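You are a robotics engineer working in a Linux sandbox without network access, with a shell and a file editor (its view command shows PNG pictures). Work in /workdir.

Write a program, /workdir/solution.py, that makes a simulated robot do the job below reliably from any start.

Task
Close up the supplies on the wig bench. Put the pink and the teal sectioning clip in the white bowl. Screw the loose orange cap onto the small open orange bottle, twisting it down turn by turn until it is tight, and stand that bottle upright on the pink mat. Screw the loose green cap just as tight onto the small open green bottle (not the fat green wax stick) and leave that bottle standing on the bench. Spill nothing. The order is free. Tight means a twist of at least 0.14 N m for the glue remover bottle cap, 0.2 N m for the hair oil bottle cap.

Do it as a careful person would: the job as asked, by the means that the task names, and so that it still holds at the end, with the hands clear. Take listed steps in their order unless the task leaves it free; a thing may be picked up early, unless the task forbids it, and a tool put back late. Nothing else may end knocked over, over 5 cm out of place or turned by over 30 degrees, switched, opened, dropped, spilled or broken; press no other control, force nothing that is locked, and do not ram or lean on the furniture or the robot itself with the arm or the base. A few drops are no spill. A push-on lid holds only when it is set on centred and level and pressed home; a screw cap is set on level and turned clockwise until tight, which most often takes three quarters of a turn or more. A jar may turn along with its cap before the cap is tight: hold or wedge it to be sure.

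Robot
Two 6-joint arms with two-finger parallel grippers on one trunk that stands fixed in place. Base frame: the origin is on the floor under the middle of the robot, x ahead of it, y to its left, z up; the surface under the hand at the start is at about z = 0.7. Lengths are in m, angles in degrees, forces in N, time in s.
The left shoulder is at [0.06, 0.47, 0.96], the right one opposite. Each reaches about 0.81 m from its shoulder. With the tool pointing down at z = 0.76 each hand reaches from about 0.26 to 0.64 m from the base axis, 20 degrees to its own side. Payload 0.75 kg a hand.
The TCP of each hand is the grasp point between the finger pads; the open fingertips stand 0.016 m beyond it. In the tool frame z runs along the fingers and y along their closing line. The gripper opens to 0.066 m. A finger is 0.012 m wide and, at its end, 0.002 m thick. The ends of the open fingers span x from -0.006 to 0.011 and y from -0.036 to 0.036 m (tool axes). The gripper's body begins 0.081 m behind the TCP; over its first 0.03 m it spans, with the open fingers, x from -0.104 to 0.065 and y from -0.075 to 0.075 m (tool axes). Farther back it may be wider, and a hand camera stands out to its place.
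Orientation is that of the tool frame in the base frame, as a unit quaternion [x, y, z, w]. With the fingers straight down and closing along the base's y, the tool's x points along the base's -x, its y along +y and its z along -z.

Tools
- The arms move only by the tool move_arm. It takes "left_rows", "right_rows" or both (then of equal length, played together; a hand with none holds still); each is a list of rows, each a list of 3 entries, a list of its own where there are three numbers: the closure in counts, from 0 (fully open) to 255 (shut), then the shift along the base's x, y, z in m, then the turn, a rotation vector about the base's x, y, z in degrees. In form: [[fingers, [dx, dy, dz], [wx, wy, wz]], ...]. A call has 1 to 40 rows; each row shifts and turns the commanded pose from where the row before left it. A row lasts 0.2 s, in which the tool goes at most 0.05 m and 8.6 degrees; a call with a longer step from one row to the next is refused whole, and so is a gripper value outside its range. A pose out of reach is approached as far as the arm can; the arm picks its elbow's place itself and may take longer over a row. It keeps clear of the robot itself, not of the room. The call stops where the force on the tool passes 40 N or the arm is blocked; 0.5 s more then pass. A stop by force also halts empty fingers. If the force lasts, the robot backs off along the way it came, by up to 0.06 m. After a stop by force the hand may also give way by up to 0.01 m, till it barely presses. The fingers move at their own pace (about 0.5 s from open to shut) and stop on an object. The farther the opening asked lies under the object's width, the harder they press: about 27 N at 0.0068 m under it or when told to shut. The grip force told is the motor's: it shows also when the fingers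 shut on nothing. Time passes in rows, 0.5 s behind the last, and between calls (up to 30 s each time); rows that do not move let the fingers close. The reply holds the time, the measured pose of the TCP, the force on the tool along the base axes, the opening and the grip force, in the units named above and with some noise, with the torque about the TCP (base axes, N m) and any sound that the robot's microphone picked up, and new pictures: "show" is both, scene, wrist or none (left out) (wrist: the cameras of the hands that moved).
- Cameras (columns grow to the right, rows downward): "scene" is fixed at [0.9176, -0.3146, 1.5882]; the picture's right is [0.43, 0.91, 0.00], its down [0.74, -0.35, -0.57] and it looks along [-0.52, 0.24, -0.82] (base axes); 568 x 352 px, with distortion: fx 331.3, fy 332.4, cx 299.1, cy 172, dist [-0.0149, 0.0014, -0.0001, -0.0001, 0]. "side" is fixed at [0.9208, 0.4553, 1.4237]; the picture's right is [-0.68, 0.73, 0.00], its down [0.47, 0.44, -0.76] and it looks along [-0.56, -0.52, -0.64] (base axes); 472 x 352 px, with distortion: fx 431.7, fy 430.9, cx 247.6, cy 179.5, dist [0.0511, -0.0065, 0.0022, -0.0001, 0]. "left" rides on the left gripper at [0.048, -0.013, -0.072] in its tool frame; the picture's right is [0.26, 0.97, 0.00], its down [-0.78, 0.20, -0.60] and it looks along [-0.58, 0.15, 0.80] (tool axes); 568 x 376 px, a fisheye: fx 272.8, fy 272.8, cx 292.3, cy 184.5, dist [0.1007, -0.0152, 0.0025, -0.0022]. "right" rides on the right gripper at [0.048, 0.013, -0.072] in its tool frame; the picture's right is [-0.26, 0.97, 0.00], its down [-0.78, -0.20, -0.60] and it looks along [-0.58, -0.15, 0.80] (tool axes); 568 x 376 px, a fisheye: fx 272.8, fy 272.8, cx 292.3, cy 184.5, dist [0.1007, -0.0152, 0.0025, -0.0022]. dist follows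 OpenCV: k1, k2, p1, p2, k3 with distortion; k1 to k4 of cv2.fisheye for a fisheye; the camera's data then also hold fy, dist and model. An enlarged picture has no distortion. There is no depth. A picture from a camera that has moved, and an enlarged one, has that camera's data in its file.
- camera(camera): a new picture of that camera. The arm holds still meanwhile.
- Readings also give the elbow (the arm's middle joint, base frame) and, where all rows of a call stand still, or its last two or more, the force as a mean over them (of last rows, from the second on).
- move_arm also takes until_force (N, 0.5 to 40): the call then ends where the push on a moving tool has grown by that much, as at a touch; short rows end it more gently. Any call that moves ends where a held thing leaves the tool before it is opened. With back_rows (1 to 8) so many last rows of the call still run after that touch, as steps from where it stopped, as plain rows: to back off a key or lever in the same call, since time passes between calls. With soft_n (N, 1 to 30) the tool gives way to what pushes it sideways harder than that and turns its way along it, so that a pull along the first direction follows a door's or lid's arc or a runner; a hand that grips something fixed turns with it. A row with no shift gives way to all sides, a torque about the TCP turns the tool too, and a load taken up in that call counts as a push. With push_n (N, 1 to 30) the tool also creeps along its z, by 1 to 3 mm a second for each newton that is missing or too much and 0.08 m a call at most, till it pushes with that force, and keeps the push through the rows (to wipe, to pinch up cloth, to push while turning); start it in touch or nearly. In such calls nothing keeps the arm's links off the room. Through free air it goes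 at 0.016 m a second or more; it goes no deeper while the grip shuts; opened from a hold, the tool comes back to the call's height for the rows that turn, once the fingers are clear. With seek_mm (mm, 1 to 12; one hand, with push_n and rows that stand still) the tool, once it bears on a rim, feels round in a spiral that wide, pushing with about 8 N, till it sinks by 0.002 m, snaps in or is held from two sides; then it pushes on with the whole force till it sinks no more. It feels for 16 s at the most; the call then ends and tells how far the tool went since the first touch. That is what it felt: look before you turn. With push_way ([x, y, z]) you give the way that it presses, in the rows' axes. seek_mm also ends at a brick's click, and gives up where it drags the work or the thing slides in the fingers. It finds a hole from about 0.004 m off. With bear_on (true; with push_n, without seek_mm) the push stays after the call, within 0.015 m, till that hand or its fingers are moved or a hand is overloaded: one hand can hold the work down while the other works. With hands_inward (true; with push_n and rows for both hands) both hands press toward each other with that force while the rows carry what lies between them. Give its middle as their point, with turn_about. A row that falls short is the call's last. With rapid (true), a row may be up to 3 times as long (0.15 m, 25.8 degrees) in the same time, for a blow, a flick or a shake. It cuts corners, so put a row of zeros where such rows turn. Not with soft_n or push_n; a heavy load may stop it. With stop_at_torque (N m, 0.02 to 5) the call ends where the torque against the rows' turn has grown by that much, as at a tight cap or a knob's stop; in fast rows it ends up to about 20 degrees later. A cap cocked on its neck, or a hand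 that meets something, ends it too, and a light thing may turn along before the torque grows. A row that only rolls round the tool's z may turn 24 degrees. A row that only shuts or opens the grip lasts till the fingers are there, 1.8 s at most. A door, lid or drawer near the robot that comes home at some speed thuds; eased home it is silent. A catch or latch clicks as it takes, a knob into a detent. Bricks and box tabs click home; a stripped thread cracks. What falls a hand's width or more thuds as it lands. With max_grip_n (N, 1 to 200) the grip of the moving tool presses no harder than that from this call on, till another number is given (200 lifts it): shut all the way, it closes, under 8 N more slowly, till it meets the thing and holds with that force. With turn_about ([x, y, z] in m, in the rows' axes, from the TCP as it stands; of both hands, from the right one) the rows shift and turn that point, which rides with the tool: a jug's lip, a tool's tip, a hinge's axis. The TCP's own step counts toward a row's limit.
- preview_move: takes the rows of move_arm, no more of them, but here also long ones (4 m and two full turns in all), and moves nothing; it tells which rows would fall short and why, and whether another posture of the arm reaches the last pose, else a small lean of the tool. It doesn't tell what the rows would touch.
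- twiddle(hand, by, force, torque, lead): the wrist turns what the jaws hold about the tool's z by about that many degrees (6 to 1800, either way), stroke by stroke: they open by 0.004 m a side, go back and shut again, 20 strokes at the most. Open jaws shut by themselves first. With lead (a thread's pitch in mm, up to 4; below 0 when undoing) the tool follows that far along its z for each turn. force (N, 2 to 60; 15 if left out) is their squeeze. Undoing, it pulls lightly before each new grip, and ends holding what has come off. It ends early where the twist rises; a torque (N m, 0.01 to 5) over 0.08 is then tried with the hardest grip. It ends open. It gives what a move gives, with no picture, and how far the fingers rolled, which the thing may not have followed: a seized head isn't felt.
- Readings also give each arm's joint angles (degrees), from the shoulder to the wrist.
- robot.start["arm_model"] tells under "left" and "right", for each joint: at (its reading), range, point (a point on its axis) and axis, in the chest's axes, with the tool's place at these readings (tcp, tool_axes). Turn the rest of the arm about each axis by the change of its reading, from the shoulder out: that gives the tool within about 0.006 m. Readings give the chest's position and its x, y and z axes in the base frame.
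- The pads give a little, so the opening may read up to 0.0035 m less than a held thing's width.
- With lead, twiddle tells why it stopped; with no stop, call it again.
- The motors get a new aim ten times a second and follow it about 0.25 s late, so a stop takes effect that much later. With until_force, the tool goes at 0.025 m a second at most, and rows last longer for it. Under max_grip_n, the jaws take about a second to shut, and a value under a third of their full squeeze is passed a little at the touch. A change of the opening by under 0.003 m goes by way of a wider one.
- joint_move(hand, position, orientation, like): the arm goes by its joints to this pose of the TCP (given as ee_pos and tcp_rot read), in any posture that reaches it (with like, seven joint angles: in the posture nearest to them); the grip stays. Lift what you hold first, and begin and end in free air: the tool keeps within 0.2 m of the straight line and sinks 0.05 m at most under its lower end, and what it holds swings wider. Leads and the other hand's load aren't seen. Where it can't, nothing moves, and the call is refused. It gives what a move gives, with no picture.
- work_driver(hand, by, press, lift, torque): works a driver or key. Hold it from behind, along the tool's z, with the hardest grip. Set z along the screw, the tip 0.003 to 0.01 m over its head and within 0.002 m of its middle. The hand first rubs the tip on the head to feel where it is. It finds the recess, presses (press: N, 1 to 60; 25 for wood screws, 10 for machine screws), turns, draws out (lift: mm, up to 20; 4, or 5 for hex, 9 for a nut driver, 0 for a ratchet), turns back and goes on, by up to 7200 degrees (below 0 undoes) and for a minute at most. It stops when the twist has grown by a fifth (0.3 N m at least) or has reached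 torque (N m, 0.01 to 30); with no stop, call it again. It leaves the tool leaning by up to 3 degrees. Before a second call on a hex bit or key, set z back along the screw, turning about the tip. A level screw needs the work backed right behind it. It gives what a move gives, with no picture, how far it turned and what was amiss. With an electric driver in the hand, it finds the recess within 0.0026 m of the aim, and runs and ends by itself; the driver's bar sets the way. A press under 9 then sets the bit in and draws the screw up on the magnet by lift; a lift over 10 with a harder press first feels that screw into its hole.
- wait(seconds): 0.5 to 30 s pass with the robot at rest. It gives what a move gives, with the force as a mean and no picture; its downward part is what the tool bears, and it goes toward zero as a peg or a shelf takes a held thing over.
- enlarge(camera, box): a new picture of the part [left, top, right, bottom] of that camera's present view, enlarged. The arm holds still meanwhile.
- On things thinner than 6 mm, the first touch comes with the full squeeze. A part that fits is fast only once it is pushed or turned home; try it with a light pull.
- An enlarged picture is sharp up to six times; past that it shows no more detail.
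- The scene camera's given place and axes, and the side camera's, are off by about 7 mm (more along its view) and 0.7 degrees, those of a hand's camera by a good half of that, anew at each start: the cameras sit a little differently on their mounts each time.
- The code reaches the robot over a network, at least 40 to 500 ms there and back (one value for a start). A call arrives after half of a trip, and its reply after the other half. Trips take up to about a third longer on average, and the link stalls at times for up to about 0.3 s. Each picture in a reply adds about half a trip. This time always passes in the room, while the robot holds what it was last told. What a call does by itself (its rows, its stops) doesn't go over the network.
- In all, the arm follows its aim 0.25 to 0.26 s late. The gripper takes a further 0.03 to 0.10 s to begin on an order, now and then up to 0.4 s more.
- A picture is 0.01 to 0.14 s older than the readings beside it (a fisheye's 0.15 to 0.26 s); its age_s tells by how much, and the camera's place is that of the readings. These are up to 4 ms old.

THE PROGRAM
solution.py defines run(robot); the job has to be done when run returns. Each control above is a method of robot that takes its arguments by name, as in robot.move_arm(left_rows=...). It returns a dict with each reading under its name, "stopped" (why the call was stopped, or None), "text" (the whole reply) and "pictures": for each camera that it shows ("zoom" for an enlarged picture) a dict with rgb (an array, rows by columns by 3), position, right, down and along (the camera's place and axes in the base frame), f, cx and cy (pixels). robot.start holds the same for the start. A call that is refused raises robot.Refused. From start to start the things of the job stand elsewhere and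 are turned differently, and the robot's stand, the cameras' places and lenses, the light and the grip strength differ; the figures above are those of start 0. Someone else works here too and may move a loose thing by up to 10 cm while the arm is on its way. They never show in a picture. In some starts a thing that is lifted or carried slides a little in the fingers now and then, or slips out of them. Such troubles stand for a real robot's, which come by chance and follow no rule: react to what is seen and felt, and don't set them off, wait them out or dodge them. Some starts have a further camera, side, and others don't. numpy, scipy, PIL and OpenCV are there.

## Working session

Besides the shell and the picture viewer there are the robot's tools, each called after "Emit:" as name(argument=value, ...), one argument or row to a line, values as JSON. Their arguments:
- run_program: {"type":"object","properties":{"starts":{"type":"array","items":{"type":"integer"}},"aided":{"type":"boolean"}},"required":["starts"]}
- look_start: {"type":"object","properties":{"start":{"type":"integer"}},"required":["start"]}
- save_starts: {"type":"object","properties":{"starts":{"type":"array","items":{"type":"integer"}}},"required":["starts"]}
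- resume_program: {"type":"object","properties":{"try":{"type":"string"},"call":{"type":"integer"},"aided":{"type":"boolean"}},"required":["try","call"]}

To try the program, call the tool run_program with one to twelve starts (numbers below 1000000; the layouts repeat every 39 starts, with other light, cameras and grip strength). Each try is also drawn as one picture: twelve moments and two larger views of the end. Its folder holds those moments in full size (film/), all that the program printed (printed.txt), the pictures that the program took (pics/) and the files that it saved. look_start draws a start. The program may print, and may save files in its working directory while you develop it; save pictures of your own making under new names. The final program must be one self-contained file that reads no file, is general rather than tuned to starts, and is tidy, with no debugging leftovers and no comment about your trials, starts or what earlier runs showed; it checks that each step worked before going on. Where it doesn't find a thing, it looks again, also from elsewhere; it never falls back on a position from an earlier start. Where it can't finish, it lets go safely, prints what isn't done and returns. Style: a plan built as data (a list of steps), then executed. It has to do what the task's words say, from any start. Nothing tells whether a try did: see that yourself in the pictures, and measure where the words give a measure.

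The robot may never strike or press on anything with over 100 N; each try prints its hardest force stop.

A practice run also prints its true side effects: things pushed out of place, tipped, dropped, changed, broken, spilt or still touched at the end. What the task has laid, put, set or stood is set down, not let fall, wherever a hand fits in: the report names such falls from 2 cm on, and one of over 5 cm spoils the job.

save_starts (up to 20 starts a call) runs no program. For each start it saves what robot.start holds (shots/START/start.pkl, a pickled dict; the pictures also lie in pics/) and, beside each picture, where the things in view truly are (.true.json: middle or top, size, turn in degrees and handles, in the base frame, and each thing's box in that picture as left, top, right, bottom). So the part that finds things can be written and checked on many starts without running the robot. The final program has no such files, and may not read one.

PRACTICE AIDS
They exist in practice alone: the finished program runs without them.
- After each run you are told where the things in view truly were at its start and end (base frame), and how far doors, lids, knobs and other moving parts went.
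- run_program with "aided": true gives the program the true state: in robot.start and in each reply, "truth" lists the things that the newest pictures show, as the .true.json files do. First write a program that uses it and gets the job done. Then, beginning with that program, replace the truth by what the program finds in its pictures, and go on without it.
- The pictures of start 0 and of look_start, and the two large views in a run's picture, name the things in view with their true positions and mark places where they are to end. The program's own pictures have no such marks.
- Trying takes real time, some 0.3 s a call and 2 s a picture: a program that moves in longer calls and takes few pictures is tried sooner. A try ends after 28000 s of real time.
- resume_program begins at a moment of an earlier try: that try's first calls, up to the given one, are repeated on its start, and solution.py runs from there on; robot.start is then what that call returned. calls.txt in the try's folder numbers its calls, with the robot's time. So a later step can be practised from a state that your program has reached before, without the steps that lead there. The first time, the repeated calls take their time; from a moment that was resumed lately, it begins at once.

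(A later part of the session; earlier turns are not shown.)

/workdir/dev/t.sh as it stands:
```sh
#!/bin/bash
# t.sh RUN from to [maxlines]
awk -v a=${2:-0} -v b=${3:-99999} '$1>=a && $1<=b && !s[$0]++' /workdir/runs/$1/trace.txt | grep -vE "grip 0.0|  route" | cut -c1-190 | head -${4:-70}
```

```bash
cd /workdir && cat src/50_eyes.py src/60_planner.py
```

```text
# ---------------------------------------------------------------- looking

LEAST_MATCH = 0.2
LEAST_SUPPORT = {"cap": 0.6, "bottle": 0.5, "bowl": 0.5, "clip": 0.65}
# How far a thing may be from where it is thought to be: shifts in mm and turns in degrees.
ROUGHLY, CLOSELY, IN_HAND = (8, 8, 1.5, 0.5, 0.5, 0), (4, 4, 2.5, 0.5, 0.5, 0), (5, 5, 5, 4, 4, 0)


class Eyes:
    """Takes the pictures, and keeps the bench map and the poses of the things and the hands up to date."""

    def __init__(self, link, arms, things):
        self.link, self.arms, self.things = link, {arm.side: arm for arm in arms}, things
        self.bench, self.wood, self.viewpoints = Bench(), {}, []
        pictures = link.readings["pictures"]
        middle = over(np.mean([arm.pose().p for arm in arms], 0) + [0.15, 0, 0], 0)
        for arm in arms:
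            view = View(pictures[arm.side])
            tool, _ = fit_outline(view, finger_outline, "dark", arm.pose(), (6, 6, 6, 0, 0, 0))
            arm.mount = tool.inverse() @ view.pose
        self.latest = {camera: self.view_of(pictures[camera], camera) for camera in ("scene", *self.arms)}
        for camera, view in self.latest.items():
            view.wood = self.wood[camera] = self.bench.wood_tone(view, middle)
        self.map_bench(self.latest["scene"], middle)

    def view_of(self, picture, camera):
        view = View(picture, camera)
        view.wood = self.wood.get(camera, view.wood)
        if camera in self.arms:
            view.pose = self.arms[camera].pose() @ self.arms[camera].mount
        for side, arm in self.arms.items():
            for part in arm.fingers() if side == camera else arm.body():
                view.hide(part, 0 if side == camera else 0.001)
        return view

    def enlarged(self, camera, centre, half):
        size = self.latest[camera].free.shape[::-1]
        centre = np.clip(centre, 0, size)
        box = np.clip([centre - half, centre + half], 0, size).astype(int).ravel().tolist()
        return self.view_of(self.link.call("enlarge", camera=camera, box=box)["pictures"]["zoom"], camera)

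    def zoom(self, camera, point, radius):
        """An enlarged picture of what lies within that radius of the point."""
        lens = copy.copy(self.latest[camera])
        if camera in self.arms:
            lens.pose = self.arms[camera].pose() @ self.arms[camera].mount
        return self.enlarged(camera, lens.project(point), max(radius * lens.scale(point), 24))

    def map_bench(self, scene, middle):
        size = np.array(scene.free.shape[::-1])
        half = 0.22 * scene.scale(middle) * size / size[0]
        for centre in scene.project(middle) + 2 * half * lattice((-1, 0, 1), (-1, 0, 1)):
            if np.all((centre > -half / 2) & (centre < size + half / 2)):
                self.bench.add(self.enlarged("scene", centre, half + 4))

    def known(self):
        return [thing for thing in self.things if thing.pose]

    def contents(self, base):
        return [thing for thing in self.things if base and thing.base is base]

    def view(self, camera, mapping=False):
        """A new picture. That of a hand's camera also tells where the hand is."""
        view = self.latest[camera] = self.view_of(self.link.call("camera", camera=camera)["pictures"][camera], camera)
        if camera in self.arms:
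            arm, bare = self.arms[camera], view.without(self.known())
            share, matched = self.bench.register(bare)
            if share > LEAST_MATCH:
                arm.found_at(bare.pose @ arm.mount.inverse(), bare.pose.p)
            lens = arm.pose() @ arm.mount
            view.pose = lens.shifted(stretch(lens.p, arm.flaws) * UP)
            sure = share > LEAST_MATCH and norm(view.pose.change_to(bare.pose)) < 5
            # Seen twice from one viewpoint, the floor would match as well as the bench.
            if mapping and sure and all(apart(lens.p, point) > 0.04 for point in self.viewpoints):
                self.viewpoints.append(lens.p)
                self.bench.extend(matched)
                self.bench.add(bare)
        return view

    def close_look(self, camera, thing, pose):
        shape = thing.shape
        view = self.zoom(camera, pose.along(shape.height / 2).p, max(shape.radius, shape.height / 2) + 0.02)
        return view.without([arm.held for arm in self.arms.values() if arm.side == camera and arm.held not in (None, thing)])

    def confirm(self, thing, views, candidates):
        """Takes the thing to be the best of the candidates whose outline shows in a close look, if any does."""
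        best = 0.0
        for score, pose in candidates:
            showing = [view for view in views if score > best and view.sees(pose(thing.shape.points)).mean() > 0.8]
            for view in sorted(showing, key=lambda view: -view.scale(pose.p))[:2]:
                look = self.close_look(view.camera, thing, pose)
                fitted, support = thing.fit(look, pose, ROUGHLY, 0.05)
                if thing.shape is CLIP:
                    support -= min(2 * thing.overflow(look, fitted), 0.3)
                if support > max(LEAST_SUPPORT[thing.shape.name], best / score):
                    best = score * support
                    self.note(thing, fitted)
                    break
        return best > 0

    def find(self, thing, views):
        """Looks for the thing where it was, and then wherever the views show something like it."""
        if thing.base:
            return thing.shape is CAP or any(self.shows_inside(view, thing) for view in views)
        others = [other for other in self.known() if other is not thing and other.shape is not BOWL and not other.base]
        views = [view.without(others) for view in views]
        spots = lattice(np.arange(0.15, 0.82, 0.003), np.arange(-0.75, 0.6, 0.003), [BENCH])
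        if thing.pose:
            if self.confirm(thing, views, [(1, thing.pose)]):
                return True
            spots = spots[apart(spots, thing.pose.p) < 0.35]
        return self.confirm(thing, views, thing.candidates(views, spots))

    def note(self, thing, pose):
        """Notes where the thing stands; it keeps its height, and what is in or on it goes along."""
        pose = upright(over(pose.p, thing.pose.p[2] - BENCH if thing.pose else 0), bearing(pose.R[:, 0]))
        for other in self.contents(thing):
            other.pose = other.pose.shifted(pose.p - thing.pose.p)
        thing.pose, thing.home = pose, thing.home or pose

    def survey(self, things):
        """Looks for the things with every camera. Returns those that did not show."""
        views = [self.view(camera, mapping=True) for camera in self.latest]
        missing = [thing for thing in things if not self.find(thing, views)]
        for view in views:
            self.bench.learn(view, self.known())
        return missing

    def shows_inside(self, view, clip):
        """Whether the view shows the clip's colour inside its bowl."""
        disc = lattice(span(0.045, 0.003), span(0.045, 0.003), [0.04])
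        pixels = view.project(clip.base.pose(disc[norm(disc[:, :2]) < 0.045]))
        return pick(view.mask(clip.colour) * view.free, pixels).mean() > 0.06

    def locate(self, view, thing, leeway):
        pose, support = thing.fit(view, thing.pose, leeway)
        surprise = max(1000 * apart(pose.p, thing.pose.p) / max(leeway[0], 4) - 1, 0)
        if support < 0.75 * LEAST_SUPPORT[thing.shape.name] + 0.12 * surprise:
            raise Trouble(f"{thing} does not show where it should be")
        return pose

    def measure(self, arm, thing, leeway=CLOSELY):
        """The pose in which the hand's camera shows the thing."""
        expected, pose = thing.pose, self.locate(self.close_look(arm.side, thing, thing.pose), thing, leeway)
        self.note(thing, pose)
        if pose.R[:, 0] @ expected.R[:, 0] < 0:
            raise Trouble(f"{thing} lies the other way round")
        return pose

    def still_there(self, arm, thing):
        _, support = thing.fit(self.close_look(arm.side, thing, thing.pose), thing.pose, ROUGHLY)
        return support > 0.75 * LEAST_SUPPORT[thing.shape.name]

    def take_height(self, arm, thing):
        """Works out how high the hand is from a thing on the bench, for a camera that sees little of the map."""
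        seen = self.locate(self.close_look(arm.side, thing, thing.pose), thing, (8, 8, 6, 1.5, 1.5, 0))
        standing = upright(over(seen.p, 0), bearing(seen.R[:, 0]))
        arm.found_at(standing @ seen.inverse() @ arm.pose(), standing.p)

    def load_of(self, arm):
        """How the carried thing sits in the fingers; a bottle may have slid down and swung in them."""
        thing = arm.held
        look = self.close_look(arm.side, thing, thing.pose)
        seen, best = thing.fit(look, thing.pose, IN_HAND)
        if best < 0.6 and thing.shape.name == "bottle":
            for slide, swing in lattice((0.012, 0.024, 0.036), (0, -12, 12)):
                guess = thing.pose @ Pose((LABEL_TOP - slide) * UP, about_y(swing)).along(-LABEL_TOP)
                pose, support = thing.fit(look, guess, IN_HAND)
                best, seen = max((best, seen), (support - 0.15, pose), key=first)
        return arm.pose().inverse() @ seen if best > 0.9 * LEAST_SUPPORT[thing.shape.name] else arm.load

    def cap_over(self, holder, cap):
        """The cap's pose in the frame of the bottle that this hand steadies, as that hand's camera shows them."""
        bottle = replace(holder.held, pose=holder.steadied(), shape=BOTTLE_BODY if cap.base else BOTTLE)
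        view = self.zoom(holder.side, bottle.pose.along(SEATED).p, 0.04).unmasked()
        bottle = self.locate(view, bottle, (2, 2, 2, 0.7, 0.7, 0))
        view.hide(bottle(ring(NECK_RADIUS, (NECK_FOOT, BOTTLE_HEIGHT))), 0.0005)
        if cap.base:
            return bottle.inverse() @ self.locate(view, replace(cap, pose=bottle.along(SCREWED)), (0.5, 0.5, 3, 2, 2, 0))
        return bottle.inverse() @ self.locate(view, cap, (4, 4, 3, 2, 2, 0))


# ---------------------------------------------------------------- choosing holds, places and ways

def hold(contact, pad, lean, yaw=0.0, cant=0.0):
    """The tool pose, in a thing's frame, that puts this point of the pads on that point of the thing."""
    axes = about_z(yaw) @ turn([cant, 0, 0]) @ tool_axes(0, lean)
    return Pose(contact - axes @ pad, axes)


PAD_END, PAD_MIDDLE = np.array([0.003, 0, 0.01]), np.array([0.003, 0, 0.004])
HOLDS = {
    "bottle": [(abs(lean - 15) / 100, hold(0.048 * UP, PAD_MIDDLE, lean)) for lean in (0, 15, 30, 45)],
    "cap": [(lean / 150, hold(0.009 * UP, PAD_END, lean)) for lean in (0, 12, 24, 35, 45)],
    "clip": [(15 * abs(place + 0.012) + 800 * (place + 0.012) ** 2 + abs(lean) / 100 + abs(cant) / 6,
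              hold([place, 0, 0.0085 - max(place, 0) / 30 + abs(cant) / 4000], PAD_END, lean, yaw, cant))
             for place, lean, yaw, cant in lattice(np.arange(-0.028, 0.04, 0.016), span(30, 15), (0, 180), span(12, 12))]}
SIDE_HOLD = hold(STEADYING_HEIGHT * UP, [0, 0, 0.008], 80)
TWIST_HOLD = hold(0.009 * UP, [0.001, 0, 0.009], 0)
TWIST_STEP = 6
# Half the length and half the width of what a clip, and the fingers round it, cover of the bench.
CLIP_FOOT, FINGERS_FOOT = (0.055, 0.0075), (0.007, 0.013)


def gaps(points, foot):
    """How far the points lie outside a footprint round the origin."""
    return norm(np.maximum(np.abs(points[..., :2]) - foot, 0))


def dragged(track, foot):
    """How far a footprint pushes a cord whose points would else take this track past it."""
    return np.max(norm(track - track[-1]) * (gaps(track, foot) == 0), initial=0)


def hover(goal):
    """Where a thing is brought, level, before it is lowered to the goal."""
    return upright(goal.p + (0.018 + 0.0006 * tilt_of(goal.R[:, 2])) * UP, bearing(goal.R[:, 0]))


class Room:
    """What a hand must keep clear of, and what lies low enough that it merely should."""

    def __init__(self, bench, bodies):
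        self.tall = cKDTree(np.concatenate([bench.tall_points(), *(body.reshape(-1, 3) for body in bodies)]))
        self.low = cKDTree(bench.low_points())

    def crowding(self, balls, poses, least=0.002, headroom=0.008):
        """A cost for how close the balls come to anything in these poses."""
        centres = np.array([pose(balls[:, :3]) for pose in poses])
        tall, low = ((tree.query(centres, distance_upper_bound=0.1)[0] - balls[:, 3]).min(0) for tree in (self.tall, self.low))
        if tall.min() < least:
            return np.inf
        return 2 * np.sum(np.maximum(1 - tall / 0.025, 0) ** 2) + 0.5 * np.sum(np.clip(1 - low / headroom, 0, 2))


@dataclass
class Station:
    """Where a bottle stands while one hand steadies it, along the pose's x, and the other turns its cap."""
    cost: float
    pose: Pose = None
    holder: Arm = None
    twister: Arm = None

    def points(self):
        tool, hand = self.pose @ SIDE_HOLD, surfaces(hand_balls(BOTTLE.opening)).reshape(-1, 3)
        return np.r_[self.pose(BOTTLE.points), tool(hand), tool.along(-0.035)(hand)]


class Planner:
    """Goals for a thing are lists of (cost, its pose); a round thing may be turned in any of them."""

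    def __init__(self, arms, eyes):
        self.arms, self.eyes, self.bench = arms, eyes, eyes.bench

    def room(self, *ignored, station=None):
        loose = [thing for thing in self.eyes.known() if not (thing.shape is CAP and thing.base)]
        bodies = [thing.points() for thing in loose if thing not in ignored]
        bodies += [arm.body() for arm in self.arms if arm.held and arm not in ignored]
        return Room(self.bench, bodies + ([station.points()] if station else []))

    def effort(self, arm, tool, opening, room, spare=0.006):
        """The cost of bringing the open hand to this pose and away again."""
        near, high = arm.way_out(tool)
        if not (arm.reaches(tool, spare) and arm.reaches(near, spare) and arm.reaches(high)):
            return np.inf
        return arm.strain(tool) + room.crowding(hand_balls(opening), [tool, tool.along(-0.018), near, *between(near, high, 4)])

    def easiest(self, arm, thing, grasp, goals, room):
        """The goal that is easiest for this arm with this hold: (cost, pose)."""
        best = np.inf, None
        for cost, goal in sorted(goals, key=first):
            if cost < best[0] and apart(goal.p, arm.shoulder) < 0.75:
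                yaws = arm.azimuth(goal.p) + span(90, 15)
                poses = [goal] if thing.shape is CLIP else [upright(goal.p, yaw) for yaw in yaws]
                for pose in poses if tilt_of(goal.R[:, 2]) < 10 or arm.reaches(hover(goal) @ grasp, 0.006) else ():
                    best = min(best, (cost + self.effort(arm, pose @ grasp, thing.shape.opening, room), pose), key=first)
        return best

    def takings(self, arm, thing, room):
        """The ways for the arm to take the thing, as (cost, its pose, hold), the easiest first."""
        return sorted([(*self.easiest(arm, thing, grasp, [(cost, thing.pose)], room), grasp)
                       for cost, grasp in HOLDS[thing.shape.name]], key=first)

    def fetching(self, arm, thing, room):
        return self.takings(arm, thing, room)[0][0]

    def holds(self, thing):
        """The possible ways for either arm to take the thing, as (cost, arm, hold), the easiest first."""
        room = self.room(thing)
        ways = [(cost, arm, grasp) for arm in self.arms for cost, pose, grasp in self.takings(arm, thing, room) if pose]
        if not ways:
            raise Trouble(f"neither hand can take {thing}")
        return sorted(ways, key=first)

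    def draws(self, clip, cord):
        """Moves over the bench that free the clip, or back it off to make room: (cost, move, the cord's track past it)."""
        bare, draws = self.bench.bare(), []
        hooked = cord[:, 0] < CLIP_HINGE[0]
        for angle, length, yaw in itertools.product(range(0, 360, 15), range(35, 120, 15), range(-60, 61, 30)):
            move = upright(length / 1000 * heading(angle), yaw)
            track = np.array([pose.inverse()(cord) for pose in between(upright(np.zeros(3)), move, 12)])
            gap = gaps(track, CLIP_FOOT)
            if gap[-1].min() > 0.005 or (angle, length, yaw) == (180, 50, 0):
                margin = pick(bare, self.bench.cells((clip.pose @ move)(CLIP.balls[:, :3]))).min()
                cost = length / 100 + abs(yaw) / 30 + 100 * max(0.02 - margin, 0) + 600 * max(-margin, 0)
                cost += 900 * max(0.016 - gap[-1].min(), 0) + 0.15 * np.sum(gap.min(0) == 0)
                draws.append((cost + 150 * dragged(track[:, hooked] - CLIP_HINGE, (0.005, 0.015)), move, track))
        return sorted(draws, key=first)

    def drawing(self, clip, cord):
        """The best (arm, hold, move) to draw the clip clear of the cord with."""
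        room, draws, least, best = self.room(clip), self.draws(clip, cord), np.inf, None
        holds = [(cost + 3e5 * max(0.012 - gaps(cord - grasp(PAD_END), (0.007, 0.011)).min(), 0) ** 2, arm, grasp)
                 for cost, arm, grasp in self.holds(clip)]
        for (holding, arm, grasp), (cost, move, track) in itertools.product(sorted(holds, key=first)[:16], draws):
            end = clip.pose @ move @ grasp
            if holding + cost < least and arm.reaches(end, 0.006):
                cost += holding + 150 * dragged(track - grasp(PAD_END), FINGERS_FOOT)
                if cost < least:
                    balls = np.r_[hand_balls(CLIP.opening), placed(CLIP.balls, grasp.inverse())]
                    cost += (room.crowding(balls, traced([clip.pose @ grasp, end]))
                             + self.effort(arm, end, CLIP.opening, room)) / 2
                    least, best = min((least, best), (cost, (arm, grasp, move)), key=first)
        if not best:
            raise Trouble(f"there is no room to draw {clip} away from the cord")
        return best

    def transfer(self, thing, goals, arms, ignored=(), station=None):
        """The best (arm, pose of the thing, hold) to take it with and put it at a goal, or None."""
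        least, best = np.inf, None
        for arm in arms:
            there = self.room(thing, *ignored, station=station)
            for cost, pose, grasp in self.takings(arm, thing, self.room(thing, station=station)):
                if cost < least:
                    cost += self.easiest(arm, thing, grasp, goals, there)[0]
                    least, best = min((least, best), (cost, (arm, pose, grasp)), key=first)
        return best

    def route(self, arm, end):
        """Poses for the hand to pass on its way to that one; it keeps low if it can."""
        start, balls = arm.pose(), hand_balls(arm.read("width"))
        if arm.held:
            balls = np.r_[balls, placed(arm.held.shape.balls, arm.load)]
        ends = [Pose(pose.p, about_z(-arm.azimuth(pose.p)) @ pose.R) for pose in (start, end)]
        middles = between(*ends, 4)[:3]
        if abs(arm.joints(end)[5] - arm.joints(start)[5]) > 170:
            middles += [Pose(middles[1].p, about_z(180) @ middles[1].R)]
        bends = [(0, pose) for pose in middles[1::2]] + list(itertools.product((-0.14, -0.09, -0.05, 0.05, 0.09, 0.14), middles))
        room, least, best = self.room(arm, arm.held), np.inf, None
        lowest = min(start.p[2] + 0.015, BENCH + 0.2) if arm.held else min(start.p[2], end.p[2])
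        caution = 50 if arm.held and arm.held.shape is BOTTLE else 20
        for rise, (aside, bend) in itertools.product((0, 0.015, 0.045, 0.075, 0.11), bends):
            cost = 10 * rise + caution * max(lowest + rise - end.p[2], 0) + 6 * abs(aside)
            if cost < least:
                point = bend.p + aside * heading(bearing(end.p - start.p) + 90)
                poses = [start, Pose(point, about_z(arm.azimuth(point)) @ bend.R), end]
                poses = [pose.shifted(max(lowest + rise - pose.p[2], 0) * UP) for pose in poses] + [end]
                way = traced([start, *poses])[1:]
                cost += 0.3 * sum(room.crowding(balls, [pose], -0.005, 0.03) for pose in way[1:])
                if cost < least and all(arm.reaches(pose, -0.004) for pose in way):
                    least, best = cost, poses
        if not best:
            raise Trouble(f"the {arm.side} hand finds no free way")
        return best

    def spots(self, thing, clearance, station=None):
        """Goals on the bare bench with that much room round the thing, cheaper the nearer they are."""
        points = self.bench.ground[::3, ::3][self.bench.bare()[::3, ::3] > thing.shape.radius + 0.012]
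        gaps = self.room(thing, *self.arms, station=station).tall.query(points + 0.02 * UP)[0]
        yaws = bearing(thing.pose.R[:, 0]) + (span(135, 45) if thing.shape is CLIP else np.zeros(1))
        return [(8 * apart(point, thing.pose.p), upright(point, yaw))
                for point in points[gaps > thing.shape.radius + clearance] for yaw in yaws]

    def handy_spots(self, thing):
        """A few goals on the bare bench to take the thing from anew; best where either hand can."""
        room, spots = self.room(thing), sorted(self.spots(thing, 0.035), key=first)
        shared = sorted(spots, key=lambda spot: max(apart(spot[1].p, arm.shoulder) for arm in self.arms))
        return [(sum(min(self.fetching(arm, replace(thing, pose=pose), room), 8) for arm in self.arms), pose)
                for _, pose in shared[:30] + spots[:120:10]]

    def mat_spots(self, thing):
        """Goals on the mat, cheaper the nearer they are to its middle and the farther from its edge and from a cord."""
        depth, room = np.minimum(self.bench.mat(), self.bench.depth(~self.bench.corded())), self.room(thing)
        points, depth = self.bench.ground[depth > 0.026] + MAT_HEIGHT * UP, depth[depth > 0.026]
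        if not len(points):
            raise Trouble("no free place shows on the mat")
        costs = 2000 * np.maximum(0.056 - depth, 0) ** 2 + 100 * apart(points, points.mean(0)) ** 2
        return [(cost + room.crowding(thing.shape.balls + [0, 0, 0.02, 0.01], [upright(point)]), upright(point))
                for cost, point in list(zip(costs, points))[::len(points) // 150 + 1]]

    def bowl_spots(self, clip, bowl):
        """A clip is too long to lie flat in the bowl: its tip goes on the floor and its handle on the rim."""
        leaning = [Pose(np.array([-0.015, aside, 0.036]), about_y(29)) for aside in (-0.016, -0.011, 0.011, 0.016)]
        goals = [(60 * abs(pose.p[1]), upright(bowl.pose.p, yaw) @ pose) for yaw in range(0, 360, 15) for pose in leaning]
        for other in self.eyes.contents(bowl):
            offsets = [goal(CLIP.balls[:, None, :3]) - other.points() for _, goal in goals]
            goals = [(cost + 80 * max(0.012 - norm(offset[..., :2]).min(), 0), goal)
                     for (cost, goal), offset in zip(goals, offsets) if norm(offset).min() > 0.01]
        room = self.room(clip, bowl, *self.eyes.contents(bowl))
        return [(cost + room.crowding(CLIP.balls, [goal, hover(goal)]), goal) for cost, goal in goals]

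    def stroke(self, twister, cap):
        """The rolls of the hand, about the seated cap, that make up one stroke."""
        room, rolls = self.room(twister, cap.base), span(96, TWIST_STEP)
        costs = [self.effort(twister, cap.pose @ TWIST_HOLD.rolled(roll), CAP.opening, room, 0) for roll in rolls]
        for count in (19, 13, 8):
            totals = [sum(costs[index:index + count]) for index in range(len(rolls) - count + 1)]
            if min(totals) < np.inf:
                return rolls[np.argmin(totals):][:count]
        raise Trouble(f"the {twister.side} hand cannot turn {cap} there")

    def station(self, bottle, cap, *ignored):
        """The best station for the bottle, were the ignored things gone."""
        room, best = self.room(bottle, *ignored, *([cap] if cap.base else [])), Station(np.inf)
        points = self.bench.ground[::2, ::2][self.bench.bare()[::2, ::2] > BOTTLE_RADIUS + 0.008]
        spots = sorted([(0.0, bottle.pose.p)] + [(1 + 2 * apart(point, bottle.pose.p), point) for point in points], key=first)
        for holder, twister in itertools.permutations(self.arms):
            fetching = 0.0 if cap.base else min(self.fetching(twister, cap, self.room(cap, bottle, *ignored)), 5)
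            for cost, point in spots:
                cost += fetching + (0.0 if cap.base else 40 * max(0.12 - apart(point, cap.pose.p), 0))
                if cost < best.cost and apart(point, twister.shoulder) < 0.6 and apart(point, holder.shoulder) < 0.73:
                    cost += room.crowding(BOTTLE.balls[1:], [upright(point)])
                    for pose in [upright(point, holder.azimuth(point) + yaw) for yaw in span(50, 10)]:
                        total = cost + self.effort(holder, pose @ SIDE_HOLD, BOTTLE.opening, room)
                        if total < best.cost:
                            total += self.effort(twister, pose.along(SEATED) @ TWIST_HOLD, CAP.opening, room, 0.012)
                        if total < best.cost:
                            best = Station(total, pose, holder, twister)
        return best
```

```bash
cd /workdir && wc -c src/70_worker.py && head -c 28000 src/70_worker.py
```

```text
16414 src/70_worker.py
# ---------------------------------------------------------------- handling

# Where the hands look from, one after the other: the angle toward the other arm, the distance and the lean.
LOOKOUTS = [(20, 0.33, -10), (50, 0.36, -10), (35, 0.48, 0), (55, 0.3, -25), (0, 0.42, 0)]
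TWIST_MARGIN = 0.07


class Worker:
    """What the robot can do with the things. Each skill checks its result and raises Trouble if it failed."""

    def __init__(self, robot, things):
        link = Link(robot)
        self.arms, self.things = [Arm(link, "left"), Arm(link, "right")], things
        self.eyes = Eyes(link, self.arms, things)
        self.planner = Planner(self.arms, self.eyes)
        self.twists = {}
        self.unseen = self.eyes.survey(things)

    def other(self, arm):
        return self.arms[1 - self.arms.index(arm)]

    def look_round(self):
        """Finds every thing anew, from as many lookouts as that takes."""
        unseen = self.things
        for lookout in LOOKOUTS:
            for arm in self.arms:
                self.park(arm, lookout)
            unseen = self.unseen = self.eyes.survey(unseen)
            if not unseen:
                break

    def fly(self, arm, goal):
        """Takes the empty hand to a pose high over the bench."""
        other = self.other(arm)
        self.withdraw(arm)
        arm.grip(FULL_OPENING)
        if other.held or norm(other.pose().p - arm.pose().p) < 0.2:
            self.follow(arm, goal, 0.15)
        else:
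            arm.swing(goal)
        arm.rest()

    def park(self, arm, lookout=LOOKOUTS[0]):
        if not arm.held and not arm.is_at(arm.lookout(*lookout), 0.03):
            self.fly(arm, arm.lookout(*lookout))

    def follow(self, arm, goal, speed):
        for pose in self.planner.route(arm, goal):
            if not arm.is_at(pose, 0.004):
                arm.glide(pose, speed)

    def approach(self, arm, thing, grasp):
        """Brings the hand to where its camera has a clear look at the thing."""
        self.park(self.other(arm))
        self.fly(arm, arm.way_out(thing.pose @ grasp)[1])
        if sideways(grasp):
            arm.settle(arm.way_out(thing.pose @ grasp)[0].shifted(0.035 * UP), 0.004)
            self.eyes.take_height(arm, thing)
        else:
            self.eyes.bench.learn(self.eyes.view(arm.side), self.eyes.known())
        self.eyes.measure(arm, thing, ROUGHLY)

    def reach(self, arm, thing, grasp):
        """Puts the open fingers round the thing, measuring it at each stage. Returns its pose as last seen."""
        self.approach(arm, thing, grasp)
        arm.grip(thing.shape.opening)
        arm.settle(arm.way_out(thing.pose @ grasp)[0], 0.003)
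        return self.centre(arm, thing, grasp, self.eyes.measure(arm, thing))

    def centre(self, arm, thing, grasp, seen):
        for _ in range(3):
            arm.settle(seen @ grasp, speed=0.03)
            seen = self.eyes.measure(arm, thing)
            if arm.is_at(seen @ grasp, 0.0025):
                break
        if not arm.is_at(seen @ grasp, 0.008):
            raise Trouble(f"the {arm.side} hand does not come to rest round {thing}")
        return seen

    def clasp(self, arm, thing):
        arm.grip(0.0)
        if not arm.grips(thing):
            raise Trouble(f"the fingers did not close on {thing}")

    def take(self, arm, thing, grasp):
        seen = self.reach(arm, thing, grasp)
        load = arm.pose().inverse() @ seen
        self.clasp(arm, thing)
        arm.held, arm.load = thing, load.shifted([0, -load(grasp.along(0.008).p)[1], 0])

    def carry(self, arm, goals, ignored=()):
        """Carries the held thing over the easiest goal, and returns that goal."""
        room = self.planner.room(arm, arm.held, *ignored)
        _, goal = self.planner.easiest(arm, arm.held, arm.load.inverse(), goals, room)
        if not goal:
            raise Trouble(f"there is no room to put {arm.held} down")
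        end = hover(goal) @ arm.load.inverse()
        if arm.held.shape.name == "bottle":
            stops = traced([arm.pose(), *self.planner.route(arm, end)], 0.09, 90)
            for stop in [tool @ arm.load for tool in stops[1:]]:
                if not arm.is_at(stop @ arm.load.inverse(), 0.004):
                    self.check_load(arm, 0.004)
                    arm.glide(stop @ arm.load.inverse(), 0.07)
        else:
            self.follow(arm, end, 0.07)
        arm.rest()
        if arm.held.shape is not CLIP:
            self.check_load(arm)
        return goal

    def check_load(self, arm, tolerance=0.0):
        load = self.eyes.load_of(arm)
        slide = norm(load.p - arm.load.p)
        if slide > tolerance:
            arm.load, arm.held.pose = load, arm.pose() @ load
        if slide > 0.012:
            raise Trouble(f"{arm.held} has slid in the fingers")

    def lower(self, arm, goal, height=0.008, tolerance=0.002):
        """Lowers the held thing from that height till it bears on what is under the goal."""
        tool = goal @ arm.load.inverse()
        arm.settle(tool.shifted(height * UP), tolerance, 0.04)
        for _ in range(2):
            arm.glide(tool.shifted(-0.003 * UP), 0.02, free=False)

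    def release(self, arm, opening):
        arm.rest()
        arm.held = None
        arm.grip(opening)

    def withdraw(self, arm):
        if arm.pose().p[2] < BENCH + TRAVEL_HEIGHT - 0.02:
            for pose, speed in zip(arm.way_out(arm.pose()), (0.05, 0.12)):
                arm.glide(pose, speed, free=False)
            arm.rest()

    def set_down(self, arm, goals):
        """Lowers the held thing onto one of the goals; onto another if it bears too early."""
        for _ in range(3):
            goal = self.carry(arm, goals)
            self.lower(arm, goal)
            if arm.held.pose.p[2] < goal.p[2] + 0.0055:
                break
            goals = [(cost, pose) for cost, pose in goals if apart(pose.p, goal.p) > 0.03] or goals
        return goal

    def set_in(self, arm, goals, bowl):
        """Lowers the held thing onto one of the goals in the bowl, looking at the bowl before and after."""
        inside = self.carry(arm, goals, self.eyes.contents(bowl)).shifted(-bowl.pose.p)
        for again in (True, False):
            self.eyes.measure(arm, bowl, ROUGHLY)
            goal = inside.shifted(bowl.pose.p)
            self.lower(arm, goal)
            if not again or self.eyes.still_there(arm, bowl):
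                return goal
            arm.glide(hover(goal) @ arm.load.inverse(), 0.04, free=False)
            arm.rest()

    def put(self, arm, goals, bowl=None):
        """Sets the held thing down at one of the goals, which may lie in a bowl, and draws the hand back."""
        thing = arm.held
        goal = self.set_in(arm, goals, bowl) if bowl else self.set_down(arm, goals)
        self.release(arm, thing.shape.opening)
        thing.pose, thing.base = goal, bowl
        self.withdraw(arm)

    def bring(self, thing, goals, bowl=None):
        """Takes the thing to one of the goals; by way of handier spots if neither hand can do it at once."""
        for stops_left in (2, 1, 0):
            choice = self.planner.transfer(thing, goals, self.arms, self.eyes.contents(bowl))
            if choice or not stops_left:
                return self.convey(thing, choice, goals, bowl)
            stops = self.planner.handy_spots(thing)
            self.convey(thing, self.planner.transfer(thing, stops, self.arms), stops)

    def convey(self, thing, choice, goals, bowl=None):
        if not choice:
            raise Trouble(f"neither hand can take {thing} to its place")
        arm, thing.pose, grasp = choice
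        self.take(arm, thing, grasp)
        self.put(arm, goals, bowl)
        arm.grip(FULL_OPENING)
        if not bowl:
            self.eyes.measure(arm, thing, ROUGHLY)
        elif not self.eyes.shows_inside(self.eyes.view(arm.side), thing):
            thing.drop()
            raise Trouble(f"{thing} does not show in {bowl}")

    def untangle(self, clip):
        """Draws the clip over the bench till no cord touches it."""
        for _ in range(3):
            _, arm, grasp = self.planner.holds(clip)[0]
            self.approach(arm, clip, grasp)
            cord = clip.cord_in(self.eyes.zoom(arm.side, clip.pose.p, 0.1))
            if gaps(cord, CLIP_FOOT).min(initial=1) > 0.005 and gaps(cord, (0.035, 0.02)).min(initial=1) > 0:
                return
            arm, grasp, move = self.planner.drawing(clip, cord)
            self.take(arm, clip, grasp)
            arm.glide((clip.pose @ move).along(0.004) @ arm.load.inverse(), 0.03)
            self.let_stand(arm)
            self.withdraw(arm)

    def put_in(self, clip, bowl):
        self.untangle(clip)
        self.bring(clip, self.planner.bowl_spots(clip, bowl), bowl)

    def is_in(self, clip, bowl):
        return clip.base is bowl

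    def stand_on_mat(self, bottle):
        self.bring(bottle, self.planner.mat_spots(bottle))
        self.eyes.bench.doubt_mat()
        self.look_round()

    def is_on_mat(self, bottle):
        bench = self.eyes.bench
        return np.any(apart(bench.ground[bench.mat() > 0], bottle.pose.p) < 0.011)

    def put_back(self, bottle):
        self.bring(bottle, self.planner.spots(replace(bottle, pose=bottle.home), 0.03))

    def is_near_home(self, bottle):
        return apart(bottle.pose.p, bottle.home.p) < 0.2

    def screw_on(self, cap, bottle, torque):
        station = self.prepare(cap, bottle)
        holder, twister = station.holder, station.twister
        bottle.pose = Pose(bottle.pose.p, station.pose.R)
        self.take(holder, bottle, SIDE_HOLD)
        holder.press(0.008)
        if not cap.base:
            self.seat(twister, holder, cap)
        self.tighten(twister, holder, cap, torque)
        self.clear_hands()

    def is_tight(self, cap, bottle, torque):
        return cap.base is bottle and self.twists.get(cap, 0) >= torque

    def prepare(self, cap, bottle):
        """Stands the bottle where both hands can work on it, with room for them and its cap in reach."""
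        station = self.planner.station(bottle, cap)
        for other in self.eyes.known():
            if other.shape.name == "bottle" and other is not bottle and not self.is_on_mat(other):
                roomier = self.planner.station(bottle, cap, other)
                if roomier.cost + 1.5 < station.cost:
                    station = roomier
                    self.bring(other, self.planner.spots(other, 0.07, station))
        if not station.pose:
            raise Trouble(f"there is no place where both hands reach {bottle}")
        if not cap.base and self.planner.fetching(station.twister, cap, self.planner.room(cap, bottle, station=station)) > 5:
            spots = self.planner.spots(cap, 0.07, station)
            self.bring(cap, [(cost, pose) for cost, pose in spots if apart(pose.p, station.twister.shoulder) < 0.58])
        if apart(station.pose.p, bottle.pose.p) > 0.002:
            self.bring(bottle, [(0.0, station.pose)])
        return station

    def seat(self, twister, holder, cap):
        """Sets the cap level on the neck of the steadied bottle."""
        bottle = holder.held
        neck = [(0.0, bottle.pose.along(BOTTLE_HEIGHT))]
        choice = self.planner.transfer(cap, neck, [twister], [bottle])
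        if not choice:
            raise Trouble(f"the {twister.side} hand cannot bring {cap} to its bottle")
        _, cap.pose, grasp = choice
        self.take(twister, cap, grasp)
        goal = self.carry(twister, neck, [bottle])
        for width in (0.003, 0.0045, 0.003, 0.006):
            mouth = Pose(holder.steadied().along(BOTTLE_HEIGHT).p, goal.R)
            for _ in range(3):
                twister.settle(mouth.along(0.016) @ twister.load.inverse(), 0.003)
                seen = self.eyes.cap_over(holder, cap)
                twister.load = twister.pose().inverse() @ Pose(holder.steadied()(seen.p), cap.pose.R)
                if norm(seen.p[:2]) < 0.004:
                    break
            self.feel_for(twister, mouth, width)
            if cap.pose.p[2] < holder.steadied().p[2] + SEATED + 0.003:
                self.release(twister, CAP.opening)
                cap.base, bottle.shape = bottle, CLOSED_BOTTLE
                return self.withdraw(twister)
        raise Trouble(f"{cap} does not sink onto the neck")

    def feel_for(self, arm, mouth, width):
        """Slides the held cap over a bottle's mouth in a zigzag, bearing on it lightly, till it sinks onto the neck."""
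        tool, (outward, aside) = mouth @ arm.load.inverse(), heading(arm.azimuth(mouth.p) + np.array([0, 90]))
        arm.glide(tool.shifted(0.003 * UP - 0.006 * outward), 0.03)
        push, lags, ahead = 0.006, [0.001, 0.001], -0.006
        for side in (1, -1) * 9:
            swing = width + np.clip(lags[-2], 0, 0.003)
            arm.glide(tool.shifted(ahead * outward + side * swing * aside - push * UP), 0.008, free=False)
            offset = arm.held.pose.p - mouth.p
            if offset[2] < -0.0045:
                return arm.glide(arm.pose().shifted((-0.015 - offset[2]) * UP), 0.015, free=False)
            lags.append(swing - side * offset @ aside)
            if sum(lags[-2:]) < 0.002 and push < 0.013:
                push += 0.002
            elif ahead < 0.0045:
                ahead += 0.001
            else:
                return

    def tighten(self, twister, holder, cap, torque):
        """Turns the cap clockwise, stroke by stroke, till the twist is well over that torque."""
        cap.pose = upright(holder.steadied().along(SEATED).p, bearing(holder.pose().R[:, 2]))
        rolls = self.planner.stroke(twister, cap)
        grasp = TWIST_HOLD.rolled(rolls[0])
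        seen = self.reach(twister, cap, grasp)
        friction, twist = np.mean([twister.twist(3) for _ in range(9)][1:]), 0.0
        for _ in range(int(720 / (rolls[-1] - rolls[0]))):
            seen = self.centre(twister, cap, grasp, seen)
            self.clasp(twister, cap)
            twister.press(0.012)
            readings = []
            while len(readings) < len(rolls) - 1 and twist < torque + TWIST_MARGIN:
                readings.append(twister.twist(TWIST_STEP) - friction)
                twist = max(twist, np.sum(readings[-3:]) / 3)
            self.release(twister, CAP.opening)
            if twist >= torque + TWIST_MARGIN or np.mean(readings) >= torque:
                break
        self.withdraw(twister)
        seen = self.eyes.cap_over(holder, cap)
        if twist < torque or seen.p[2] > SEATED + 0.001 or tilt_of(seen.R[:, 2]) > 6:
            raise Trouble(f"{cap} is not down tight (twist {twist:.2f} N m, rim {1000 * seen.p[2]:.0f} mm high)")
        self.twists[cap] = twist

    def let_stand(self, arm):
        """Makes sure that the held thing stands on what is right under it, and opens the fingers."""
        thing, arm.held = arm.held, None
        thing.pose = upright(over(thing.pose.p, 0), bearing(thing.pose.R[:, 0]))
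        arm.glide(thing.pose.shifted(-0.002 * UP) @ arm.load.inverse(), 0.02, free=False)
        arm.grip(thing.shape.opening)

    def let_go(self, arm):
        """Sets down whatever the hand still holds, and draws it back."""
        thing = arm.held
        if thing and not arm.grips(thing):
            arm.held = None
            thing.drop()
        elif thing and (sideways(arm.pose()) or thing.shape is CLIP and thing.pose.p[2] < BENCH + 0.008):
            self.let_stand(arm)
        elif thing:
            self.put(arm, self.planner.spots(thing, 0.02))
        arm.grip(max(arm.opening, min(arm.read("width") + 0.02, FULL_OPENING)))
        self.withdraw(arm)

    def clear_hands(self):
        """Lets go with both hands and parks them, one that steadies a bottle last."""
        for arm in sorted(self.arms, key=lambda arm: sideways(arm.pose())):
            self.let_go(arm)
            self.park(arm)

    def start_over(self):
        """Clears the hands and looks round. What cannot be carried to a free place is set down on the spot."""
        for attempt in range(6):
            try:
                for arm in self.arms:
                    if arm.held and attempt > 2:
                        self.let_stand(arm)
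                self.clear_hands()
                return self.look_round()
            except Trouble as trouble:
                print(f"While letting go: {trouble}.")
```

```bash
cd /workdir && tail -c +28001 src/70_worker.py; cat src/80_plan.py; grep -A60 XX runs/034_start175/trace.txt | cut -c1-200 | head -90
```

```text
# ---------------------------------------------------------------- the plan

@dataclass
class Step:
    text: str
    action: Callable
    check: Callable
    arguments: tuple
    tries: int = 8

    def unseen(self, worker):
        return [thing for thing in worker.unseen if thing in self.arguments]

    def is_done(self, worker):
        return not self.unseen(worker) and self.check(worker, *self.arguments)

    def attempt(self, worker):
        self.tries -= 1
        if self.unseen(worker):
            self.tries -= 2
            raise Trouble(f"{self.unseen(worker)[0]} is not to be seen")
        self.action(worker, *self.arguments)


def make_plan():
    """The things of the job, in the order in which they are looked for, and its steps."""
    bowl, teal, pink = Thing("white", BOWL), Thing("teal", CLIP), Thing("pink", CLIP)
    orange, green = Thing("orange", BOTTLE), Thing("green", BOTTLE)
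    orange_cap, green_cap = Thing("orange", CAP), Thing("green", CAP)
    return [bowl, orange, green, orange_cap, green_cap, teal, pink], [
        Step("put the pink clip in the bowl", Worker.put_in, Worker.is_in, (pink, bowl)),
        Step("put the teal clip in the bowl", Worker.put_in, Worker.is_in, (teal, bowl)),
        Step("screw the orange cap tight", Worker.screw_on, Worker.is_tight, (orange_cap, orange, 0.14)),
        Step("stand the orange bottle on the mat", Worker.stand_on_mat, Worker.is_on_mat, (orange,)),
        Step("screw the green cap tight", Worker.screw_on, Worker.is_tight, (green_cap, green, 0.2)),
        Step("leave the green bottle standing near its place", Worker.put_back, Worker.is_near_home, (green,)),
    ]


def run(robot):
    things, plan = make_plan()
    worker = Worker(robot, things)

    def pending():
        return [step for step in plan if step.tries > 0 and not step.is_done(worker)]

    worker.start_over()
    while pending():
        try:
            while pending():
                step = pending()[0]
                step.attempt(worker)
        except Trouble as trouble:
            print(f"Trying to {step.text}: {trouble}.")
        worker.start_over()
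    for step in plan:
        print(f"{'Done' if step.is_done(worker) else 'NOT DONE'}: {step.text}.")
    for cap, twist in worker.twists.items():
        print(f"Twist measured on {cap}: {twist:.2f} N m.")
335    XX cap_over right orange cap the orange cap does not show where it should be
335  > start_over
336   grip 0.064 -> None left w0.064 f0.0 
337   grip 0.066 -> None left w0.064 f0.1 
337   route left (0.3701 0.3571 1.0200 y-20 l-10) -> [(0.2608 -0.0440 0.8580 y61 l-0) (0.3155 0.1566 0.9390 y14 l-5) (0.3701 0.3571 1.0200 y-20 l-10) (0.3701 0.3571 1.0200 y-20 l-10)]  
340   > let_stand right
342    grip 0.06 -> None right w0.06 f0.1 
343   grip 0.066 -> None right w0.066 f0.1 
346   grip 0.066 -> None right w0.066 f0.2 
348   > look_round
349    view scene -> _  
350    view left -> _ 0.66 [ 0.4 -0.7  1.4 -0.2  0.4  0.3] > [ 0.2 -0.5  1.3 -0.2  0.4  0.3] s2.2  
351    view right -> _ 0.73 [-1.8  0.9 -0.1 -0.4 -0.4  0.1] > [-1.7  0.2 -0.  -0.4 -0.4  0.2] s1.8  
352    fit (0.2778 0.0568 0.7000 y0 t0) [6] 0.05 -> [(0.2830 0.0621 0.7010 y0 t0) 0.955] left white bowl  
353    fit (0.2599 -0.0438 0.7000 y95 t0) [6] 0.05 -> [(0.2644 -0.0526 0.7003 y95 t1) 0.955] right orange bottle  
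354    fit (0.4272 0.0550 0.7000 y0 t0) [6] 0.05 -> [(0.4275 0.0548 0.6991 y0 t1) 0.924] scene green bottle  
355    fit (0.5499 0.1062 0.7000 y0 t0) [6] 0.05 -> [(0.5499 0.1062 0.6995 y0 t0) 1] scene green cap  
355    shows_inside teal clip -> True  
355    shows_inside pink clip -> True  
355  > screw_on orange cap orange bottle 0.14
355   station orange bottle orange cap 2.01 (0.2644 -0.0526 0.7000 y94 t0) holder right 3s
355   station orange bottle orange cap green bottle 2.01 (0.2644 -0.0526 0.7000 y94 t0) holder right 3s
355   > take right orange bottle (-0.0079 0.0000 0.0594 y0 l80)
355    grip 0.066 -> None right w0.066 f0.1 
359    settle (0.2672 -0.0949 0.8005 y94 l80) 0.004 -> None right e[-0.1 -0.3  2.6] 0.4 
360    fit (0.2644 -0.0526 0.7000 y94 t0) [6] -> [(0.2618 -0.0517 0.7016 y94 t2) 0.958] right orange bottle  
361    fit (0.2644 -0.0526 0.7000 y94 t0) [6] -> [(0.2618 -0.0491 0.7021 y94 t1) 0.949] right orange bottle  
362    grip 0.06 -> None right w0.06 f0.0 
364    settle (0.2646 -0.0913 0.7655 y94 l80) 0.003 -> None right e[ 1.   0.2 -0.5] 0.3 
365    fit (0.2618 -0.0491 0.7000 y94 t0) [6] -> [(0.2622 -0.0500 0.7024 y94 t1) 0.973] right orange bottle  
368    settle (0.2633 -0.0573 0.7618 y94 l79) -> None right e[0.5 0.4 0.9] 0.5 
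369    fit (0.2622 -0.0500 0.7000 y94 t0) [6] -> [(0.2632 -0.0500 0.7029 y94 t0) 0.986] right orange bottle  
370    grip 0 -> None right w0.032 f30.6 
371   > tighten left right orange cap 0.14
371    stroke left orange cap -> <19>  
371    grip 0.066 -> None left w0.064 f0.0 
371    route left (0.2637 -0.0478 0.8600 y106 l0) -> [(0.3702 0.3581 1.0212 y-20 l-10) (0.3170 0.1552 0.9406 y37 l-5) (0.2637 -0.0478 0.8600 y106 l0) (0.2637 -0.0478 0.8600 y106 l0)]  
375    view left -> _ 0.58 [ 2.2 -0.6  2.1  0.4 -0.9  0.4] > [ 2.1 -0.6  2.1  0.4 -0.9  0.4] s2.1  
376    fit (0.2638 -0.0488 0.7870 y94 t0) [6] -> [(0.2613 -0.0550 0.7853 y94 t0) 1] left orange cap  
377    grip 0.044 -> None left w0.044 f0.1 
379    settle (0.2612 -0.0540 0.8400 y106 l0) 0.003 -> None left e[-0.2 -2.7  3.3] 0.3 
380    fit (0.2613 -0.0550 0.7870 y94 t0) [6] -> [(0.2619 -0.0554 0.7844 y94 t0) 1] left orange cap  
384    settle (0.2618 -0.0544 0.8024 y106 l-0) -> None left e[ 0.4  0.  -0.5] 0.3 
385    fit (0.2619 -0.0554 0.7870 y94 t0) [6] -> [(0.2628 -0.0553 0.7838 y94 t0) 0.938] left orange cap  
398    settle (0.2627 -0.0543 0.8018 y106 l-0) -> None left e[-1.1  0.9  1. ] 0.4 
399    fit (0.2628 -0.0553 0.7870 y94 t0) [6] -> [(0.2626 -0.0551 0.7839 y94 t0) 0.958] left orange cap  
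400    grip 0 -> None left w0.0225 f30.7 
403    twists [2, 2, 1, 4, 4, 4, -1, 4, 4, 31, 40] w 0.0225 []
405    grip 0.044 -> None left w0.0445 f0.1 
409    fit (0.2656 -0.0481 0.7031 y94 t0) [6] -> [(0.2657 -0.0481 0.7032 y94 t0) 0.974] right orange bottle  
409    fit (0.2656 -0.0477 0.7842 y94 t0) [6] -> [(0.2655 -0.0477 0.7830 y94 t0) 0.766] right orange cap  
409    cap_over right orange cap -> (0.0000 0.0001 0.0798 y0 t0)  
410   grip 0.0645 -> None left w0.0645 f0.1 
411   grip 0.066 -> None left w0.0645 f0.1 
411   route left (0.3701 0.3571 1.0200 y-20 l-10) -> [(0.2615 -0.0506 0.8571 y96 l0) (0.3158 0.1532 0.9386 y32 l-5) (0.3701 0.3571 1.0200 y-20 l-10) (0.3701 0.3571 1.0200 y-20 l-10)]  
414   > let_stand right
416    grip 0.06 -> None right w0.06 f0.1 
417   grip 0.066 -> None right w0.066 f0.1 
420   grip 0.066 -> None right w0.066 f0.0 
422  > bring orange bottle [144]
422   transfer orange bottle [144] [left right] [] -> [right (0.2640 -0.0483 0.7000 y64 t0) (0.0019 0.0000 0.0526 y0 l15)]  
```

```bash
cd /workdir && dev/t.sh 034_start175 225 336 | cut -c1-220; ls runs/034_start175; ls runs/034_start175/pics | wc -l; cat dev/rec.py dev/pic.py dev/rd.py
```

```text
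229   > tighten left right orange cap 0.14
229    stroke left orange cap -> <19>  
234    view left -> _ 0.54 [ 2.6 -1.1  3.   0.4 -1.1  0.3] > [ 2.  -0.7  2.2  0.4 -0.9  0.3] s2.1  
235    fit (0.2597 -0.0420 0.7858 y96 t0) [6] -> [(0.2568 -0.0483 0.7870 y96 t0) 1] left orange cap  
238    settle (0.2567 -0.0473 0.8388 y108 l0) 0.003 -> None left e[-0.4 -0.3 -1.9] 0.5 
239    fit (0.2568 -0.0483 0.7858 y96 t0) [6] -> [(0.2577 -0.0489 0.7877 y96 t0) 0.979] left orange cap  
246    settle (0.2576 -0.0479 0.8057 y108 l-0) -> None left e[-1.9  1.3 -2. ] 0.7 
247    fit (0.2577 -0.0489 0.7858 y96 t0) [6] -> [(0.2565 -0.0459 0.7821 y96 t0) 0.965] left orange cap  
249    settle (0.2564 -0.0449 0.8001 y108 l0) -> None left e[-0.5  0.9  0. ] 0.2 
250    fit (0.2565 -0.0459 0.7858 y96 t0) [6] -> [(0.2561 -0.0454 0.7819 y96 t0) 0.997] left orange cap  
261    settle (0.2561 -0.0444 0.7999 y108 l0) -> None left e[ 0.5  0.8 -0.7] 0.2 
262    fit (0.2561 -0.0454 0.7858 y96 t0) [6] -> [(0.2564 -0.0457 0.7822 y96 t0) 0.997] left orange cap  
263    grip 0 -> None left w0.0222 f31.0 
282    twists [2, 3, 4, 2, 1, 6, 1, 3, 4, 2, 13, 6, 9, 5, 8, 4, 10, 6, 9, 7, 9, 8, 4, 7, 9, 8, 6] w 0.0222 []
286    uncreep left 1.6 mm elbow 50
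287    settle (0.2564 -0.0447 0.8002 y108 l-0) -> None left e[ 0.5  1.1 -2. ] 0.4 
288    fit (0.2564 -0.0457 0.7858 y96 t0) [6] -> [(0.2583 -0.0489 0.7856 y96 t0) 0.854] left orange cap  
290    settle (0.2582 -0.0479 0.8036 y108 l-0) -> None left e[-1.3 -0.1  0.4] 0.3 
291    fit (0.2583 -0.0489 0.7858 y96 t0) [6] -> [(0.2583 -0.0495 0.7865 y96 t0) 0.812] left orange cap  
292    grip 0 -> None left w0.0222 f30.9 
311    twists [8, 8, 5, 5, 5, 7, 8, 4, 9, 9, 6, 5, 11, 10, 9, 3, 8, 4] w 0.0222 []
315    settle (0.2582 -0.0485 0.8045 y108 l-0) -> None left e[-0.2 -0.8 -1.1] 0.2 
316    fit (0.2583 -0.0495 0.7858 y96 t0) [6] -> [(0.2584 -0.0441 0.7850 y96 t0) 0.785] left orange cap  
318    settle (0.2583 -0.0431 0.8030 y108 l-0) -> None left e[ 0.1 -0.  -1.5] 0.2 
319    fit (0.2584 -0.0441 0.7858 y96 t0) [6] -> [(0.2592 -0.0449 0.7857 y96 t0) 0.737] left orange cap  
320    grip 0 -> None left w0.022 f30.7 
329    twists [14, 5, 13, 10, 13, 21, 23, 37] w 0.022 []
335    fit (0.2628 -0.0431 0.7022 y95 t0) [6] -> [(0.2632 -0.0445 0.7046 y95 t0) 0.991] right orange bottle  
335    fit (0.2628 -0.0443 0.7856 y95 t0) [6] -> [(0.2626 -0.0439 0.7781 y95 t2) 0.433] right orange cap  
335    XX cap_over right orange cap the orange cap does not show where it should be
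335  > start_over
calls.txt
film
film.png
log.pkl
pics
printed.txt
rec.pkl
solution.py
trace.txt
312
import sys; sys.path.insert(0,'/workdir/dev')
from replay import *
SH={'cap_outline':CAP,'bottle_outline':BOTTLE,'closed_outline':CLOSED_BOTTLE,'body_outline':BOTTLE_BODY,'bowl_outline':BOWL,'clip_outline':CLIP}
def recs(run,want=lambda r:True):
    """yields (record, view, thing)"""
    f=f'/workdir/runs/{run}/rec.pkl'; R=pickle.load(open(f if os.path.exists(f) else f'/workdir/cache/rec_{run}.pkl','rb')); L=logof(run)
    for r in R:
        if not want(r): continue
        v=View(list(L[r['i']][2]['pictures'].values())[0],r['cam']); v.pose=Pose(*r['vp']); v.wood=r['wood']
        v.free=np.unpackbits(r['free'])[:v.free.size].reshape(v.free.shape).astype(np.float32)
        yield r,v,Thing(r['colour'],SH[r['outline']],Pose(*r['p']))
def recim(r,v,t,P=None):
    im=draw(v,t.shape.outline,t.colour,P or Pose(*r['r'][:2])); im[cv2.Canny((v.free*255).astype(np.uint8),50,100)>0]=(255,0,0)
    return label(im,'%d %.2f'%(r['i'],r['r'][2]))
if __name__=='__main__':
    ims=[]; A=sys.argv[1:]
    while A:
        run=A.pop(0); I=[]
        while A and '_' not in A[0]: I.append(int(A.pop(0)))
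        ims+=[recim(*x) for x in recs(run,lambda r:r['i'] in I)]
    sheet(ims,3,size=460)
import sys; sys.path.insert(0,'/workdir/dev')
from rec import *
L=logof(sys.argv[1]); sheet([label(list(L[int(i)][2]['pictures'].values())[0]['rgb'],i) for i in sys.argv[2:]],3,size=460)
import sys,pickle,glob,numpy as np
np.set_printoptions(precision=4,suppress=True,linewidth=200)
L=pickle.load(open(glob.glob(f'/workdir/runs/{sys.argv[1]}/log.pkl')[-1],'rb'))
side=sys.argv[2]
for r in sys.argv[3:]:
    a,_,b=r.partition('-')
    for i in range(int(a),int(b or a)+1):
        n,k,d=L[i]
        if side+'_ee_pos' not in d or n in('camera','enlarge'): continue
        rows=k.get(side+'_rows')
        s='' if not rows else '%dr %s %s'%(len(rows),(np.sum([r[1] for r in rows],0)*1e3).round(1),np.sum([r[2] for r in rows],0).round(1))
        print(i,n[:5],d['clock'],s,'p',d[side+'_ee_pos'],'F',d[side+'_ft_force'],'M',d[side+'_moment'],'q',d[side+'_joint angles'],'w',d[side+'_width'],'STOP' if d['stopped'] else '')
```

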